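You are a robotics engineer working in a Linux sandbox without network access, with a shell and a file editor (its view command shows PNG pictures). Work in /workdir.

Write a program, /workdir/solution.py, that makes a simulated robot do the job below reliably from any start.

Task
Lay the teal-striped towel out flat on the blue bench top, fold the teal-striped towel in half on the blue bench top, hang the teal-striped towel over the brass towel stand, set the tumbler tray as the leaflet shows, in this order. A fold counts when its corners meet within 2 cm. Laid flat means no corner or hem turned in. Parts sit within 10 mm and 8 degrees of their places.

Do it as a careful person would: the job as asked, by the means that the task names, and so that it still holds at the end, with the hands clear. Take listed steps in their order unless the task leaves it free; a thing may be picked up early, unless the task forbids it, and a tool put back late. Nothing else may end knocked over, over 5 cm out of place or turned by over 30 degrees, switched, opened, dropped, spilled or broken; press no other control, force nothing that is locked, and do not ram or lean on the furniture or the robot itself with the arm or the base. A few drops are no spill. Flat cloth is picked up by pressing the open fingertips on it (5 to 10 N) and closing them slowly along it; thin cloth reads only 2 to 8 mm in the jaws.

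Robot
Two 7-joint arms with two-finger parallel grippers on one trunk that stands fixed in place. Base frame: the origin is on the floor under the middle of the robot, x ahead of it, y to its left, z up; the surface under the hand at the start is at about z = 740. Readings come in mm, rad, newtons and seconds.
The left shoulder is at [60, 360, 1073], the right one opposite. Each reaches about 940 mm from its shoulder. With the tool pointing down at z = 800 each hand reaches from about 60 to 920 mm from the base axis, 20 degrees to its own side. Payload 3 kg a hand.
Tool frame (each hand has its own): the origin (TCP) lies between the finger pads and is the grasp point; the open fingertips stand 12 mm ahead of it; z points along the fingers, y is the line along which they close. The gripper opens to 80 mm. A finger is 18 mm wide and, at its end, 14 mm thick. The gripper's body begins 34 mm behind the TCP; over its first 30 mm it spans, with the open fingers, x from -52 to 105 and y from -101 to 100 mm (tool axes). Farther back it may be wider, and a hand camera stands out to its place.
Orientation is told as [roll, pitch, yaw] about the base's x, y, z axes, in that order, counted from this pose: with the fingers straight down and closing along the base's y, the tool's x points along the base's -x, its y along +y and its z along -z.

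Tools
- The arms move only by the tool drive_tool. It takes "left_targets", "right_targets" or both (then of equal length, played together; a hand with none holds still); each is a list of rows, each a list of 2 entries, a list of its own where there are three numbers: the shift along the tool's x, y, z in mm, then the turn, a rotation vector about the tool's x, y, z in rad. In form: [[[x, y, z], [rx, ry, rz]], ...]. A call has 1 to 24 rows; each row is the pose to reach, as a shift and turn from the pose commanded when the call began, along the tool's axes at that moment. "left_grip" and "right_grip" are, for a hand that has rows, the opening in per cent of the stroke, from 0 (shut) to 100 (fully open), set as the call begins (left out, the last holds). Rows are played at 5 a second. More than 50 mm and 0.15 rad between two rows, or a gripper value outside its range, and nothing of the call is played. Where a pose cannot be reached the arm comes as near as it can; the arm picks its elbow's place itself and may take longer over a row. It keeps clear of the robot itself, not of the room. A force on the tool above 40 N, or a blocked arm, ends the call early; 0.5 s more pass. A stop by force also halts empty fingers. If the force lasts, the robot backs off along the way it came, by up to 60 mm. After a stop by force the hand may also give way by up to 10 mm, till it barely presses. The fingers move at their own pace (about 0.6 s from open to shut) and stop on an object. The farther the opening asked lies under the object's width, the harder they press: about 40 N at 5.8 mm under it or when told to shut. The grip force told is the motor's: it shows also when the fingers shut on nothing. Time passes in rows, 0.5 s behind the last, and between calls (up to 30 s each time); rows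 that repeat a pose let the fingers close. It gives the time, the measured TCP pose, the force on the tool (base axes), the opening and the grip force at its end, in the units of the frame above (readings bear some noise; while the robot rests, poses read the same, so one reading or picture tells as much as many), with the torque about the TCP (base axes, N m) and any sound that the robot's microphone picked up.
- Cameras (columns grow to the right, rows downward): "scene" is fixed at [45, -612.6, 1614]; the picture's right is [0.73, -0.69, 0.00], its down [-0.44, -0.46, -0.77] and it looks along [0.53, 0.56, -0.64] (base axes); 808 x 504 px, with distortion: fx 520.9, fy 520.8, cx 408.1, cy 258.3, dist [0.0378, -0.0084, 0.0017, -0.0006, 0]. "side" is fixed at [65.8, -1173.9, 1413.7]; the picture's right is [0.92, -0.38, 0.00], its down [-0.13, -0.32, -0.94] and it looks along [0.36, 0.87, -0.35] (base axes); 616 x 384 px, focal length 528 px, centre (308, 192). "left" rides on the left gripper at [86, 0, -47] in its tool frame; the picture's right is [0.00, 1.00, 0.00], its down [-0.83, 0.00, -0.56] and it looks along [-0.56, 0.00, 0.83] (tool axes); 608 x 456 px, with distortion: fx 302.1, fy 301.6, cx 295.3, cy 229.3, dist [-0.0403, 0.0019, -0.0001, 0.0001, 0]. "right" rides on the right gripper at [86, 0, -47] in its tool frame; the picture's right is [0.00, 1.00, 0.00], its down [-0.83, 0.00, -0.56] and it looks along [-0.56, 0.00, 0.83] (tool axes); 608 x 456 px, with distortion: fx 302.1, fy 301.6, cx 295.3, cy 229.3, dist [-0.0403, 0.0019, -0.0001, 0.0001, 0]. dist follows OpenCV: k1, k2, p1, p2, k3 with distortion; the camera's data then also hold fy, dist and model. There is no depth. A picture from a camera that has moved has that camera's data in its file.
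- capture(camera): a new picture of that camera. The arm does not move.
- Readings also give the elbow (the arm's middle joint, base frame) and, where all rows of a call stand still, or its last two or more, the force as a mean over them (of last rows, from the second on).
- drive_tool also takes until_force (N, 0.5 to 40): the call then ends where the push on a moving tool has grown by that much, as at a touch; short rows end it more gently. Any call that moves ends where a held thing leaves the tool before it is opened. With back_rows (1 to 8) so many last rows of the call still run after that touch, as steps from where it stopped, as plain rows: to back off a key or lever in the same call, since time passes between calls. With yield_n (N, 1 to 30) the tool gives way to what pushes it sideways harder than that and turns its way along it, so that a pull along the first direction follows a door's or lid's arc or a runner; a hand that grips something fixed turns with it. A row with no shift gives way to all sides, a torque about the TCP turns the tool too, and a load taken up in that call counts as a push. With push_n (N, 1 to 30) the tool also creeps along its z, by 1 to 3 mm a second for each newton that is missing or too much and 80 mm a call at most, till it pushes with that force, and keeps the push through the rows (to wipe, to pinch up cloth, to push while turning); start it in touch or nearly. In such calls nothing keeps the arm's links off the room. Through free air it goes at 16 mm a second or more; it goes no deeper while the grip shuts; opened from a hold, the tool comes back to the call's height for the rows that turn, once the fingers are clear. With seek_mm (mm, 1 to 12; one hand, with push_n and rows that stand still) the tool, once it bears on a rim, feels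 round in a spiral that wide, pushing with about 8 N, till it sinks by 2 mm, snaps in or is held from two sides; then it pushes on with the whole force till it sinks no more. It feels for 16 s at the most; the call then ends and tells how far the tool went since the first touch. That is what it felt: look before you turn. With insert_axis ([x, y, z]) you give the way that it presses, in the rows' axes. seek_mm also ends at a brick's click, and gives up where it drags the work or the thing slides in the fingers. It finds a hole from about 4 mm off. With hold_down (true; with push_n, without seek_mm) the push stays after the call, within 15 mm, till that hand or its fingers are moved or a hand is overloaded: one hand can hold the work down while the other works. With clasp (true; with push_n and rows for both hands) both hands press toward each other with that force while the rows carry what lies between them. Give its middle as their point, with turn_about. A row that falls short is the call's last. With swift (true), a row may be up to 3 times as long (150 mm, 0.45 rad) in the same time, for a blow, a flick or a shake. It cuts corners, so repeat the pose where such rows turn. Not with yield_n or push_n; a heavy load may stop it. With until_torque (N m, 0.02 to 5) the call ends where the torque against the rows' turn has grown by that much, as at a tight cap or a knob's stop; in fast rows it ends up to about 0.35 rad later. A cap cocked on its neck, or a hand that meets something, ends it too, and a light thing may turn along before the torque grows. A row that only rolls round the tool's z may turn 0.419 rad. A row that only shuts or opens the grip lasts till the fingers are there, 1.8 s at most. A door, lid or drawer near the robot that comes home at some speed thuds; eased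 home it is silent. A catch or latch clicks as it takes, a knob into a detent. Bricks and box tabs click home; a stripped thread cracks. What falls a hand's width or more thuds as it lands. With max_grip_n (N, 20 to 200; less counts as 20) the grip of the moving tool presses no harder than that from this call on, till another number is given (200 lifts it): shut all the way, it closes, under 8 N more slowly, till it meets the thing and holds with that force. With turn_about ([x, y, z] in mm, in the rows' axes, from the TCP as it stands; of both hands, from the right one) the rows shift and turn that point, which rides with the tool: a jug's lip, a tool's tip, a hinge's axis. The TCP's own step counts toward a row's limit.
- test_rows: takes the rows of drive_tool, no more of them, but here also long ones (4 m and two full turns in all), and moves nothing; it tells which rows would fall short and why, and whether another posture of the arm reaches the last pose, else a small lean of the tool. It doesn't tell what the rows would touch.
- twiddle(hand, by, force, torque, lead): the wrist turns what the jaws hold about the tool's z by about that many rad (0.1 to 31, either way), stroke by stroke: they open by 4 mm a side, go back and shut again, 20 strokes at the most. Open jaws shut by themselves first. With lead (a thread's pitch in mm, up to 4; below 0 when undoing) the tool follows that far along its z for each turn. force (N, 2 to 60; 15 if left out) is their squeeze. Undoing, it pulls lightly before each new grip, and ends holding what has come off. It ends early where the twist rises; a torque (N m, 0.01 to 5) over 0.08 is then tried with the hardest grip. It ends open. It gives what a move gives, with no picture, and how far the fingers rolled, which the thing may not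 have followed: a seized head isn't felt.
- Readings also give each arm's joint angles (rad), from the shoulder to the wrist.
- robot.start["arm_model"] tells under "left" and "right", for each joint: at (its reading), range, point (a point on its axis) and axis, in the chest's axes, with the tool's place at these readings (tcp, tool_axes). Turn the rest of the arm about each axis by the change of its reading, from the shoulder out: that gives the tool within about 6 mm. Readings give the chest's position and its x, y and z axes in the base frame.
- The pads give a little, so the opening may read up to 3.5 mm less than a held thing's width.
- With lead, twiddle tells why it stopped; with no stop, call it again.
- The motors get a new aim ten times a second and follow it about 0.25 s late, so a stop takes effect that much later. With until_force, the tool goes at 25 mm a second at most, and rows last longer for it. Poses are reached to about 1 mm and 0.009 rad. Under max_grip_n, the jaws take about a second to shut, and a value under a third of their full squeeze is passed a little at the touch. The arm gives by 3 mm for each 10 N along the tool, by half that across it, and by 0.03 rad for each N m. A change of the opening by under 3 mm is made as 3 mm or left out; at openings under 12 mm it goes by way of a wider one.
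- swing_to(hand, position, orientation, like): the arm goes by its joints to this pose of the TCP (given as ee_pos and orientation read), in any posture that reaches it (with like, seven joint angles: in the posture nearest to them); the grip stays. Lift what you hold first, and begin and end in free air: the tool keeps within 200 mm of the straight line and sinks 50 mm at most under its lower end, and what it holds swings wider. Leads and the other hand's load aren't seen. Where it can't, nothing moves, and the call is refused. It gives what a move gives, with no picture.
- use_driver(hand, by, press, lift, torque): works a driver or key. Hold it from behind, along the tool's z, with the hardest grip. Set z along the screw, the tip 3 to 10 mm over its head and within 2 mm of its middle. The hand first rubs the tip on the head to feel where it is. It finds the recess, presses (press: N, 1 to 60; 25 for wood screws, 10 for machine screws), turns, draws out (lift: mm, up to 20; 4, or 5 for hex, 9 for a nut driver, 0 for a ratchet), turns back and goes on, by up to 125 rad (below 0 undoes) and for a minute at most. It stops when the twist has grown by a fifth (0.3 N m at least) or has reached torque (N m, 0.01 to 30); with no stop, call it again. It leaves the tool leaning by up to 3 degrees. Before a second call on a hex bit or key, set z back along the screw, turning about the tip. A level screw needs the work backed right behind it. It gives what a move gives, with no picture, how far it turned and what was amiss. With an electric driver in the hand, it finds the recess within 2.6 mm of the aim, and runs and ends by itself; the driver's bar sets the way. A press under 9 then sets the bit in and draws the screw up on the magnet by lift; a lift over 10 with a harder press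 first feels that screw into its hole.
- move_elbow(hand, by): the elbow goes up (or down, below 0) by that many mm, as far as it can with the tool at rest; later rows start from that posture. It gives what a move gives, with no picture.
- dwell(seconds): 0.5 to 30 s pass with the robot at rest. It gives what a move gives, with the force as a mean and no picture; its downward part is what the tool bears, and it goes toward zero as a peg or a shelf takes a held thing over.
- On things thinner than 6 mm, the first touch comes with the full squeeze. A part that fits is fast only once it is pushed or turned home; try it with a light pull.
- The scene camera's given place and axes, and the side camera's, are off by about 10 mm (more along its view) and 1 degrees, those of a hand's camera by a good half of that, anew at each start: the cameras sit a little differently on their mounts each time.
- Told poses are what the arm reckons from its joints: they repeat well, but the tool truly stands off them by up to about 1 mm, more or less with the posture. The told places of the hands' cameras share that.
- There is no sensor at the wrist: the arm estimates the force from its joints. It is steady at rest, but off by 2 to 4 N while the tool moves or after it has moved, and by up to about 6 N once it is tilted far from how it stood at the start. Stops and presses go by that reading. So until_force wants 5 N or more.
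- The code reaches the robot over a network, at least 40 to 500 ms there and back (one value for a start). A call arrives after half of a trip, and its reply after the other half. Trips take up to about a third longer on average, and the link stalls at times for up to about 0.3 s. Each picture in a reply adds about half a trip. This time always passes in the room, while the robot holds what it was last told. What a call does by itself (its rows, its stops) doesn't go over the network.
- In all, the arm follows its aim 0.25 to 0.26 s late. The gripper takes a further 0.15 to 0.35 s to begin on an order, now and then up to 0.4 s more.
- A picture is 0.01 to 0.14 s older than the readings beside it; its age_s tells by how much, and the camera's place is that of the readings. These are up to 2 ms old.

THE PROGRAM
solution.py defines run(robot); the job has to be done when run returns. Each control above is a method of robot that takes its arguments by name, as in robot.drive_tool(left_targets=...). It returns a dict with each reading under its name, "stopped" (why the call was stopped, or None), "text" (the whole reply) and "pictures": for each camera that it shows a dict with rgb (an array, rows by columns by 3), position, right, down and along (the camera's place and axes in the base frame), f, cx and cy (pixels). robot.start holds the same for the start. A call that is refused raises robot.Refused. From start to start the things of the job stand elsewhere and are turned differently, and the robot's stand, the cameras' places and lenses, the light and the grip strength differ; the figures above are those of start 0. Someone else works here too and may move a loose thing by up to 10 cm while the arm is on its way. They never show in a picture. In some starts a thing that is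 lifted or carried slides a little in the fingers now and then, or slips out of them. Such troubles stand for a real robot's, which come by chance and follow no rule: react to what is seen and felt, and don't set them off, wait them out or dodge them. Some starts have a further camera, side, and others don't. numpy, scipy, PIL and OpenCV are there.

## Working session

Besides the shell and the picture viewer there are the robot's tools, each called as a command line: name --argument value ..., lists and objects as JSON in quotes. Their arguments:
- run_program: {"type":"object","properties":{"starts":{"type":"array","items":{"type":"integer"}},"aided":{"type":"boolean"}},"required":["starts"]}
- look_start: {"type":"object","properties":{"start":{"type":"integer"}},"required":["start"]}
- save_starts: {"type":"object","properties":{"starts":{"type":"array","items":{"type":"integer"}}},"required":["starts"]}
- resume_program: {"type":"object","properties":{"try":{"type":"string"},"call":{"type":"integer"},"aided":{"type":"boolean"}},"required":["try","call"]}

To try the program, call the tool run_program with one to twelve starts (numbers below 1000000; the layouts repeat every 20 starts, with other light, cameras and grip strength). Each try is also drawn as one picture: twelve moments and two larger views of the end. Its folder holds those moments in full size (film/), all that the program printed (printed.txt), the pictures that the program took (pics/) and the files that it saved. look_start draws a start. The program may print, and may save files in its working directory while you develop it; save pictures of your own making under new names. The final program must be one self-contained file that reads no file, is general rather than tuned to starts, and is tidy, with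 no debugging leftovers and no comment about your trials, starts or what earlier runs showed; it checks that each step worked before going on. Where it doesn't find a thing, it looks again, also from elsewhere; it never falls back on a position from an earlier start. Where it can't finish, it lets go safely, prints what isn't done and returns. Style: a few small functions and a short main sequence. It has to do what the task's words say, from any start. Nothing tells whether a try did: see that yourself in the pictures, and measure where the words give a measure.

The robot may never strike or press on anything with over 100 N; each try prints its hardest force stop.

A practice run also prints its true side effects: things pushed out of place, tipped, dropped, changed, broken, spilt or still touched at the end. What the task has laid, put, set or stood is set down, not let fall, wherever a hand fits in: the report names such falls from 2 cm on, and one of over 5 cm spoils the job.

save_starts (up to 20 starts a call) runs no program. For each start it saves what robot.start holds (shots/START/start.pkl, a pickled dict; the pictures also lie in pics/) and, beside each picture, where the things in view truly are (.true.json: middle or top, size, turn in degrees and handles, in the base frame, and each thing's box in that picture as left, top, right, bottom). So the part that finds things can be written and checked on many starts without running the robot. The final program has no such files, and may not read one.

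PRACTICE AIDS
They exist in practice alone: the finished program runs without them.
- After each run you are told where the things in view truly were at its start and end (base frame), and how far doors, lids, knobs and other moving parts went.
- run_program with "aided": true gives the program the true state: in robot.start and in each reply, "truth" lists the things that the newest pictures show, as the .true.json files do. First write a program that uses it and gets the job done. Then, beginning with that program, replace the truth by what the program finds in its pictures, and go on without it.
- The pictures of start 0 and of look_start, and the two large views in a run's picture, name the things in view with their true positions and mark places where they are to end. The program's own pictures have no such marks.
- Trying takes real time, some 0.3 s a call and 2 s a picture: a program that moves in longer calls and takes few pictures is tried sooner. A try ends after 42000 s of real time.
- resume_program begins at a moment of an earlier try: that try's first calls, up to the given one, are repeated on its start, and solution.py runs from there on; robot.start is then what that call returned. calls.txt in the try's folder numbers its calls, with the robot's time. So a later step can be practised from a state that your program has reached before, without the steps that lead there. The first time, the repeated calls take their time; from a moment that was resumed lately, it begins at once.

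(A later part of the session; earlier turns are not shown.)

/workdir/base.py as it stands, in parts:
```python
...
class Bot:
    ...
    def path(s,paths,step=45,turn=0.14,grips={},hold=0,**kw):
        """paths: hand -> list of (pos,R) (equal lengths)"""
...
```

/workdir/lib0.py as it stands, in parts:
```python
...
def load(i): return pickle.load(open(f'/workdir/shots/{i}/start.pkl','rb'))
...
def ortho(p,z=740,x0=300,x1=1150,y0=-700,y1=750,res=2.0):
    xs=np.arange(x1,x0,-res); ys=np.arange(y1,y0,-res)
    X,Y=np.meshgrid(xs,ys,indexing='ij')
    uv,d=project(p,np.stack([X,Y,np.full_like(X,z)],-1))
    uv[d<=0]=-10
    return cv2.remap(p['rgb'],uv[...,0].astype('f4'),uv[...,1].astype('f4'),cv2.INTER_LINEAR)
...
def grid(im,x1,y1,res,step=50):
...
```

View /workdir/tmp/a.png

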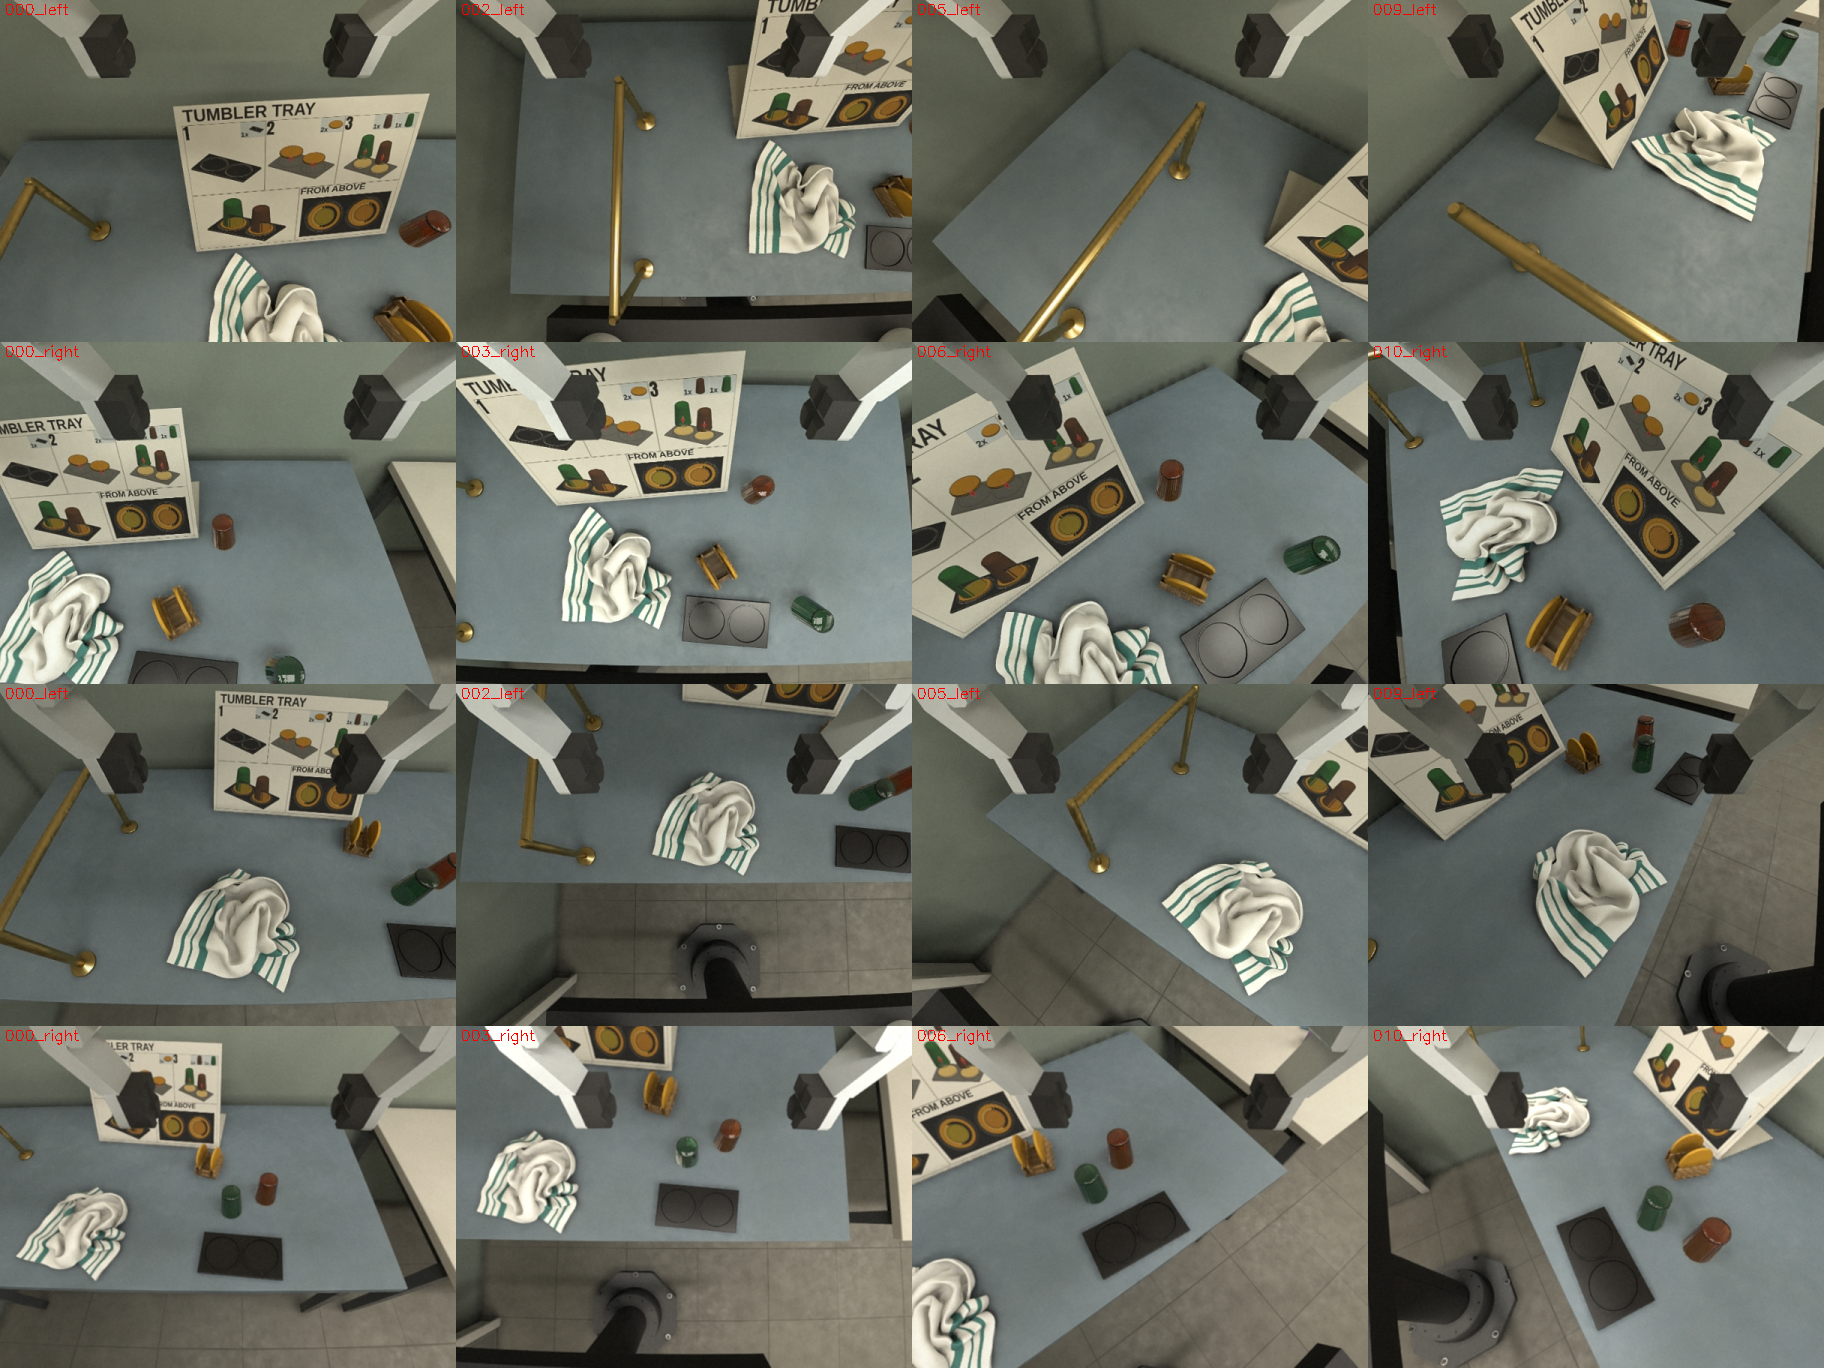

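```bash
cd /workdir && ls && cat base.py && cat lib0.py && cat sheet.py && cat t1.py
```

```text
base.py
lib0.py
montage.py
pics
runs
sheet.py
shots
solution.py
start0
t1.py
tmp
import numpy as np, cv2, pickle
from scipy.spatial.transform import Rotation as Rot
DOWN=np.diag([-1.,1.,-1.])
def tool(yaw=0,pitch=0,roll=0):
    """tool axes; yaw about base z last"""
    return Rot.from_euler('xyz',[roll,pitch,yaw],degrees=True).as_matrix()@DOWN
class Bot:
    def __init__(s,robot):
        s.r=robot; s.last=dict(robot.start); s.n=0
    def upd(s,rep):
        s.last.update({k:v for k,v in rep.items()}); return rep
    def pos(s,h): return np.array(s.last[h+'_ee_pos'],float)
    def rot(s,h): return Rot.from_euler('xyz',s.last[h+'_orientation']).as_matrix()@DOWN
    def force(s,h): return np.array(s.last[h+'_contact_force'],float)
    def width(s,h): return s.last[h+'_width']
    def path(s,paths,step=45,turn=0.14,grips={},hold=0,**kw):
        """paths: hand -> list of (pos,R) (equal lengths)"""
        hs=list(paths); cur={h:(s.pos(h),s.rot(h)) for h in hs}; rows={h:[] for h in hs}
        for i in range(len(paths[hs[0]])):
            n=1; seg={}
            for h in hs:
                p,R=paths[h][i]; p=cur[h][0] if p is None else np.array(p,float); R=cur[h][1] if R is None else R
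                rv=Rot.from_matrix(cur[h][1].T@R).as_rotvec(); seg[h]=(p,R,rv)
                n=max(n,int(np.ceil(np.linalg.norm(p-cur[h][0])/step)),int(np.ceil(np.linalg.norm(rv)/turn)))
            for h in hs:
                p,R,rv=seg[h]
                for k in range(1,n+1): rows[h].append((cur[h][0]+(p-cur[h][0])*k/n,cur[h][1]@Rot.from_rotvec(rv*k/n).as_matrix()))
                cur[h]=(p,R)
        for h in hs: rows[h]+=[rows[h][-1]]*hold
        N=len(rows[hs[0]]); ref={h:(s.pos(h),s.rot(h)) for h in hs}
        for a in range(0,N,24):
            args=dict(kw)
            for h in hs:
                p0,R0=ref[h]
                args[h+'_targets']=[[(R0.T@(p-p0)).tolist(),Rot.from_matrix(R0.T@R).as_rotvec().tolist()] for p,R in rows[h][a:a+24]]
                ref[h]=rows[h][a:a+24][-1]
                if h in grips and a==0: args[h+'_grip']=float(np.clip(grips[h]/80*100,0,100))
            rep=s.upd(s.r.drive_tool(**args))
            for k in rep:
                if 'short' in k or 'note' in k: print(k,rep[k])
            if rep['stopped']: print('stopped',rep['stopped']); break
        return rep
    def move(s,h,p=None,R=None,grip=None,**kw):
        return s.path({h:[(p,R)]},grips={} if grip is None else {h:grip},**kw)
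    def grip(s,h,w,**kw): return s.move(h,grip=w,**kw)
    def snap(s,c,name=None):
        rep=s.upd(s.r.capture(camera=c)); p=rep['pictures'][c]
        if name: pickle.dump({'pic':p,'truth':rep.get('truth'),'state':{k:v for k,v in s.last.items() if k not in('pictures',)}},open(name+'.pkl','wb'))
        return p
CAM=np.array([86.,0,-47.])
def look_pose(target,dist,yaw=0,tilt=0):
    """hand pose whose camera looks at target from dist, tilt deg off vertical (34 = tool straight down)"""
    R=tool(yaw,34-tilt)
    al=R@np.array([-0.56,0,0.83]); al/=np.linalg.norm(al)
    return np.array(target)-al*dist-R@CAM,R
def towel_truth(b):
    for t in b.last.get('truth') or []:
        if 'towel' in t['name'] and 'own_corners' in t: return t
def st(b,h,tag=''):
    print(tag,h,b.pos(h),'F',b.force(h),'w',b.width(h),b.last[h+'_gripper_force'],'t',b.last['time_s'])
def pinch(b,h,xy,yaw,opening=44,zt=740,press=7,shut=0):
    R=tool(yaw)
    b.move(h,[xy[0],xy[1],zt+60],R,grip=opening); b.move(h,[xy[0],xy[1],zt+24],R); st(b,h,'above')
    b.move(h,[xy[0],xy[1],zt+5],R,until_force=5,step=4); st(b,h,'touch')
    b.move(h,hold=2,push_n=press); st(b,h,'press')
    b.move(h,grip=shut,hold=7,push_n=press,max_grip_n=60); st(b,h,'shut')
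def both(b,x,z,yc=100,sep=438,Rl=None,Rr=None):
    return ([x,yc+sep/2,z],Rl),([x,yc-sep/2,z],Rr)
def go(b,pts,**kw):
    return b.path({'left':[p[0] for p in pts],'right':[p[1] for p in pts]},**kw)
def pinch2(b,h,xy,R,opening=36,zt=740,press=7):
    b.path({h:[([xy[0],xy[1],zt+90],R),([xy[0],xy[1],zt+22],R)]},grips={h:opening}); st(b,h,'above')
    b.move(h,hold=2,push_n=press); st(b,h,'press')
    b.move(h,grip=0,hold=4,push_n=press,max_grip_n=80); st(b,h,'shut')
def corners(b,c='side'):
    b.snap(c); t=towel_truth(b); print(t and (t['own_corners'],t['lies_open'],t['top_z'])); return np.array(t['own_corners']) if t else None
def pinch3(b,h,xy,R,opening=36,zt=740,press=7):
    tip=np.array([xy[0],xy[1],zt+4.]); z=R[:,2]; lift=9*abs(R[2,0])
    p=tip-z*12+[0,0,lift]
    b.path({h:[(p-z*80,R),(p-z*5,R)]},grips={h:opening}); st(b,h,'above')
    b.move(h,hold=2,push_n=press); st(b,h,'press')
    b.move(h,grip=0,hold=3,push_n=press,max_grip_n=200); st(b,h,'shut')
def tipose(xy,R,zt=740):
    return np.array([xy[0],xy[1],zt+4.+9*abs(R[2,0])])-R[:,2]*12
def test(b,paths):
    args={}
    for h,pts in paths.items():
        p0,R0=b.pos(h),b.rot(h)
        args[h+'_targets']=[[(R0.T@(np.array(p)-p0)).tolist(),Rot.from_matrix(R0.T@R).as_rotvec().tolist()] for p,R in pts]
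    return b.r.test_rows(**args)['text']
import pickle,numpy as np,cv2
def load(i): return pickle.load(open(f'/workdir/shots/{i}/start.pkl','rb'))
def project(p,X):
    X=np.asarray(X,float); d=X-np.asarray(p['position'])
    z=d@p['along']; x=d@p['right']/z; y=d@p['down']/z
    if 'dist' in p:
        k1,k2,p1,p2,k3=p['dist']; r2=x*x+y*y; s=1+k1*r2+k2*r2*r2+k3*r2**3
        x,y=x*s+2*p1*x*y+p2*(r2+2*x*x), y*s+p1*(r2+2*y*y)+2*p2*x*y
    return np.stack([p['cx']+p['f']*x,p['cy']+p.get('fy',p['f'])*y],-1),z
def ortho(p,z=740,x0=300,x1=1150,y0=-700,y1=750,res=2.0):
    xs=np.arange(x1,x0,-res); ys=np.arange(y1,y0,-res)
    X,Y=np.meshgrid(xs,ys,indexing='ij')
    uv,d=project(p,np.stack([X,Y,np.full_like(X,z)],-1))
    uv[d<=0]=-10
    return cv2.remap(p['rgb'],uv[...,0].astype('f4'),uv[...,1].astype('f4'),cv2.INTER_LINEAR)
def ray(p,uv):
    uv=np.asarray(uv,float).reshape(-1,1,2)
    K=np.array([[p['f'],0,p['cx']],[0,p.get('fy',p['f']),p['cy']],[0,0,1]])
    xy=cv2.undistortPoints(uv,K,np.asarray(p.get('dist',np.zeros(5)),float)).reshape(-1,2)
    d=xy[:,:1]*p['right']+xy[:,1:]*p['down']+p['along']
    return d/np.linalg.norm(d,axis=1,keepdims=True)
def hit(p,uv,z=740):
    d=ray(p,uv); return p['position']+d*((z-p['position'][2])/d[:,2:])
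def tri(obs):
    A=np.zeros((3,3));b=np.zeros(3)
    for p,uv in obs:
        d=ray(p,uv)[0]; M=np.eye(3)-np.outer(d,d); A+=M; b+=M@p['position']
    return np.linalg.solve(A,b)
def pic(f):
    import json
    p={k:(np.array(v) if isinstance(v,list) else v) for k,v in json.load(open(f[:-4]+'.json')).items()}
    p['rgb']=np.ascontiguousarray(cv2.imread(f)[...,::-1]); return p
def grid(im,x1,y1,res,step=50):
    im=im.copy()
    for x in range(int(x1//step*step),int(x1-im.shape[0]*res),-step):
        r=int(round((x1-x)/res)); cv2.putText(im,str(x),(0,r+4),0,0.35,(255,255,0))
        for y in range(int(y1//step*step),int(y1-im.shape[1]*res),-step):
            c=int(round((y1-y)/res)); cv2.circle(im,(c,r),1,(255,0,0),-1)
            if x==int(x1//step*step): cv2.putText(im,str(y),(c-10,22),0,0.35,(255,255,0))
    return im
import sys,cv2,numpy as np,glob
# sheet.py out cols scale files...
out,cols,sc=sys.argv[1],int(sys.argv[2]),float(sys.argv[3]); ims=[]
for f in sys.argv[4:]:
    im=cv2.imread(f)
    if '_left' in f or '_right' in f: im=np.ascontiguousarray(im[::-1,::-1])
    im=cv2.resize(im,(int(608*sc),int(456*sc)),interpolation=cv2.INTER_AREA if sc<1 else cv2.INTER_CUBIC)
    cv2.putText(im,f.split('/')[-1][:-4],(4,14),0,0.5,(0,0,255),1); ims.append(im)
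while len(ims)%cols: ims.append(ims[0]*0)
cv2.imwrite(out,np.vstack([np.hstack(ims[i:i+cols]) for i in range(0,len(ims),cols)]))
def run(robot):
    b=Bot(robot)
    V=[(([520,150,740],560,0,5),([570,-300,740],560,0,5)),
       (([600,330,740],520,35,25),([600,-380,740],500,-35,25)),
       (([620,40,740],480,-60,32),([620,-200,740],480,60,32))]
    out={'left':[robot.start['pictures']['left']],'right':[robot.start['pictures']['right']]}
    for l,r in V:
        b.path({'left':[look_pose(*l)],'right':[look_pose(*r)]},hold=1)
        for h in out: out[h].append(b.snap(h))
    pickle.dump(out,open('views.pkl','wb'))
```

View /workdir/start0/pics/000_scene.png

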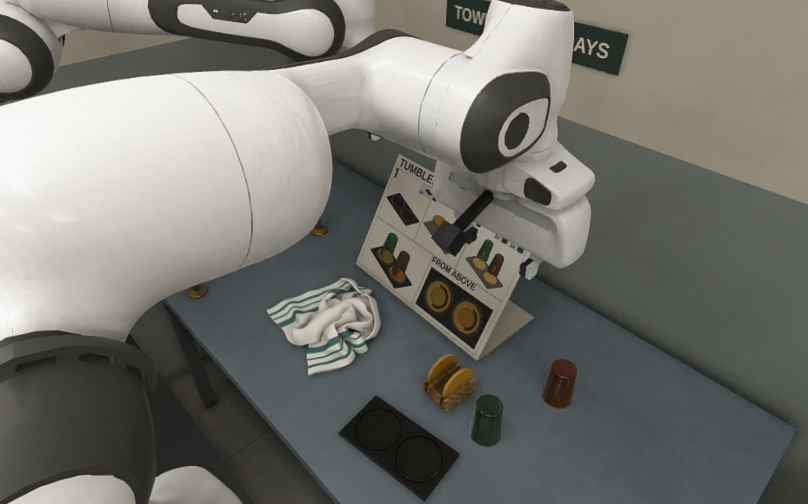

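```bash
cd /workdir && ls runs | tr '\n' ' '; ls tmp | tr '\n' ' '; cat > tmp/ov.py <<'E'
import sys,pickle,glob,numpy as np,cv2
sys.path.insert(0,'/workdir')
from lib0 import *
def views(s):
    f=glob.glob(f'/workdir/runs/01[34]_start{s}/views.pkl')[0]
    return pickle.load(open(f,'rb'))
if __name__=='__main__':
    ims=[]
    for s in map(int,sys.argv[1:]):
        v=views(s)
        a=ortho(v['left'][1],740,150,1150,-100,700,2.5); b=ortho(v['right'][1],740,150,1150,-750,-100,2.5)
        im=grid(np.hstack([a,b]),1150,700,2.5,100); cv2.putText(im,str(s),(250,50),0,1,(255,0,0),2); ims.append(im)
    while len(ims)%3: ims.append(ims[0]*0)
    cv2.imwrite('/workdir/tmp/o.png',np.vstack([np.hstack(ims[i:i+3]) for i in range(0,len(ims),3)])[...,::-1])
E
python tmp/ov.py 20 21 22 43 24 25 26 27 28
```

```text
002_start0 003_start3 004_start3 005_start0 005_start1 005_start10 005_start2 005_start4 005_start5 005_start6 005_start7 005_start8 005_start9 006_start11 006_start12 006_start13 006_start14 006_start15 006_start16 006_start17 006_start18 006_start19 006_start23 007_start3 008_start3 009_start3 010_start3 011_start3 012_start3 013_start20 013_start21 013_start22 013_start24 013_start25 013_start26 013_start27 013_start28 013_start29 013_start43 013_start63 013_start83 014_start30 014_start31 014_start32 014_start33 014_start34 014_start35 014_start36 014_start37 014_start38 014_start39 a.png b.png m0.png m1.png m2.png m3.png m4.png o.png 
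```

View /workdir/tmp/o.png

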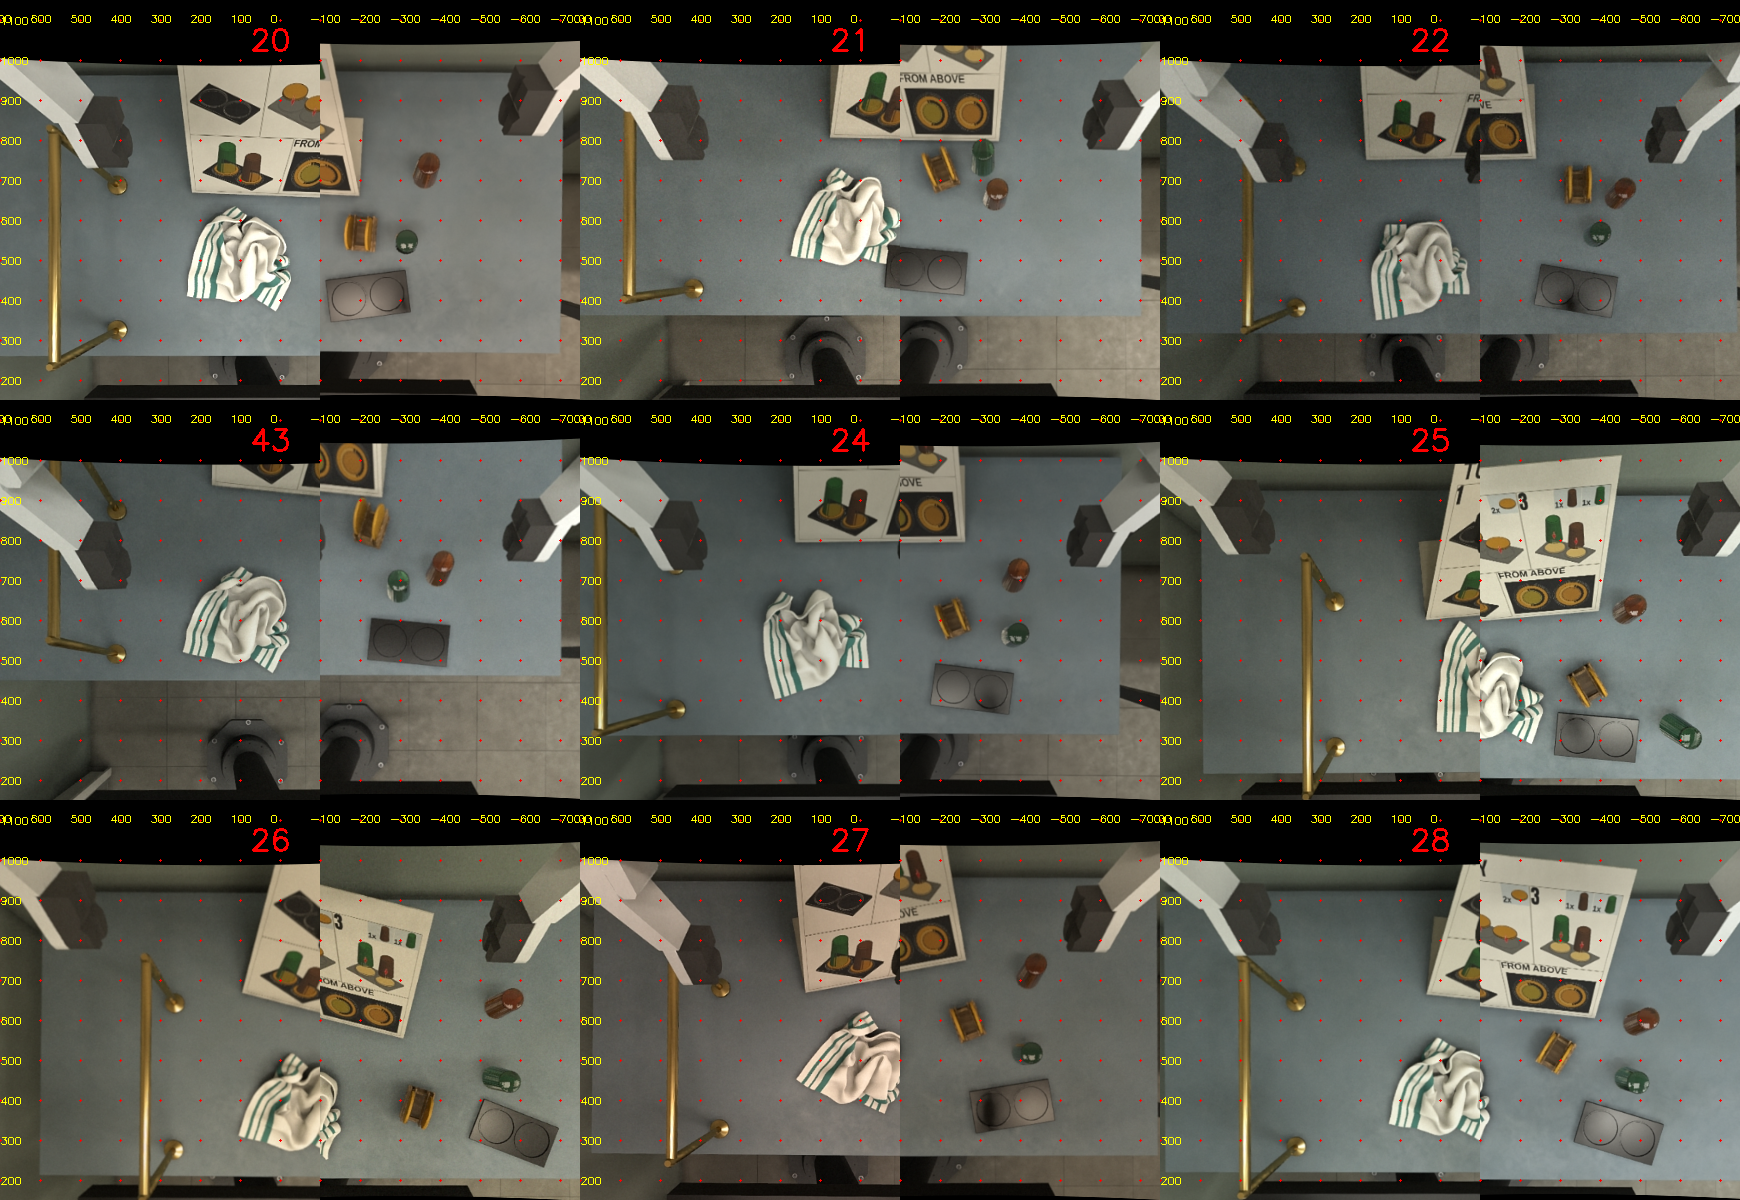

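```bash
cd /workdir && python tmp/ov.py 29 30 31 32 33 34 35 36 37 38 39
```

```text
(no output)
```

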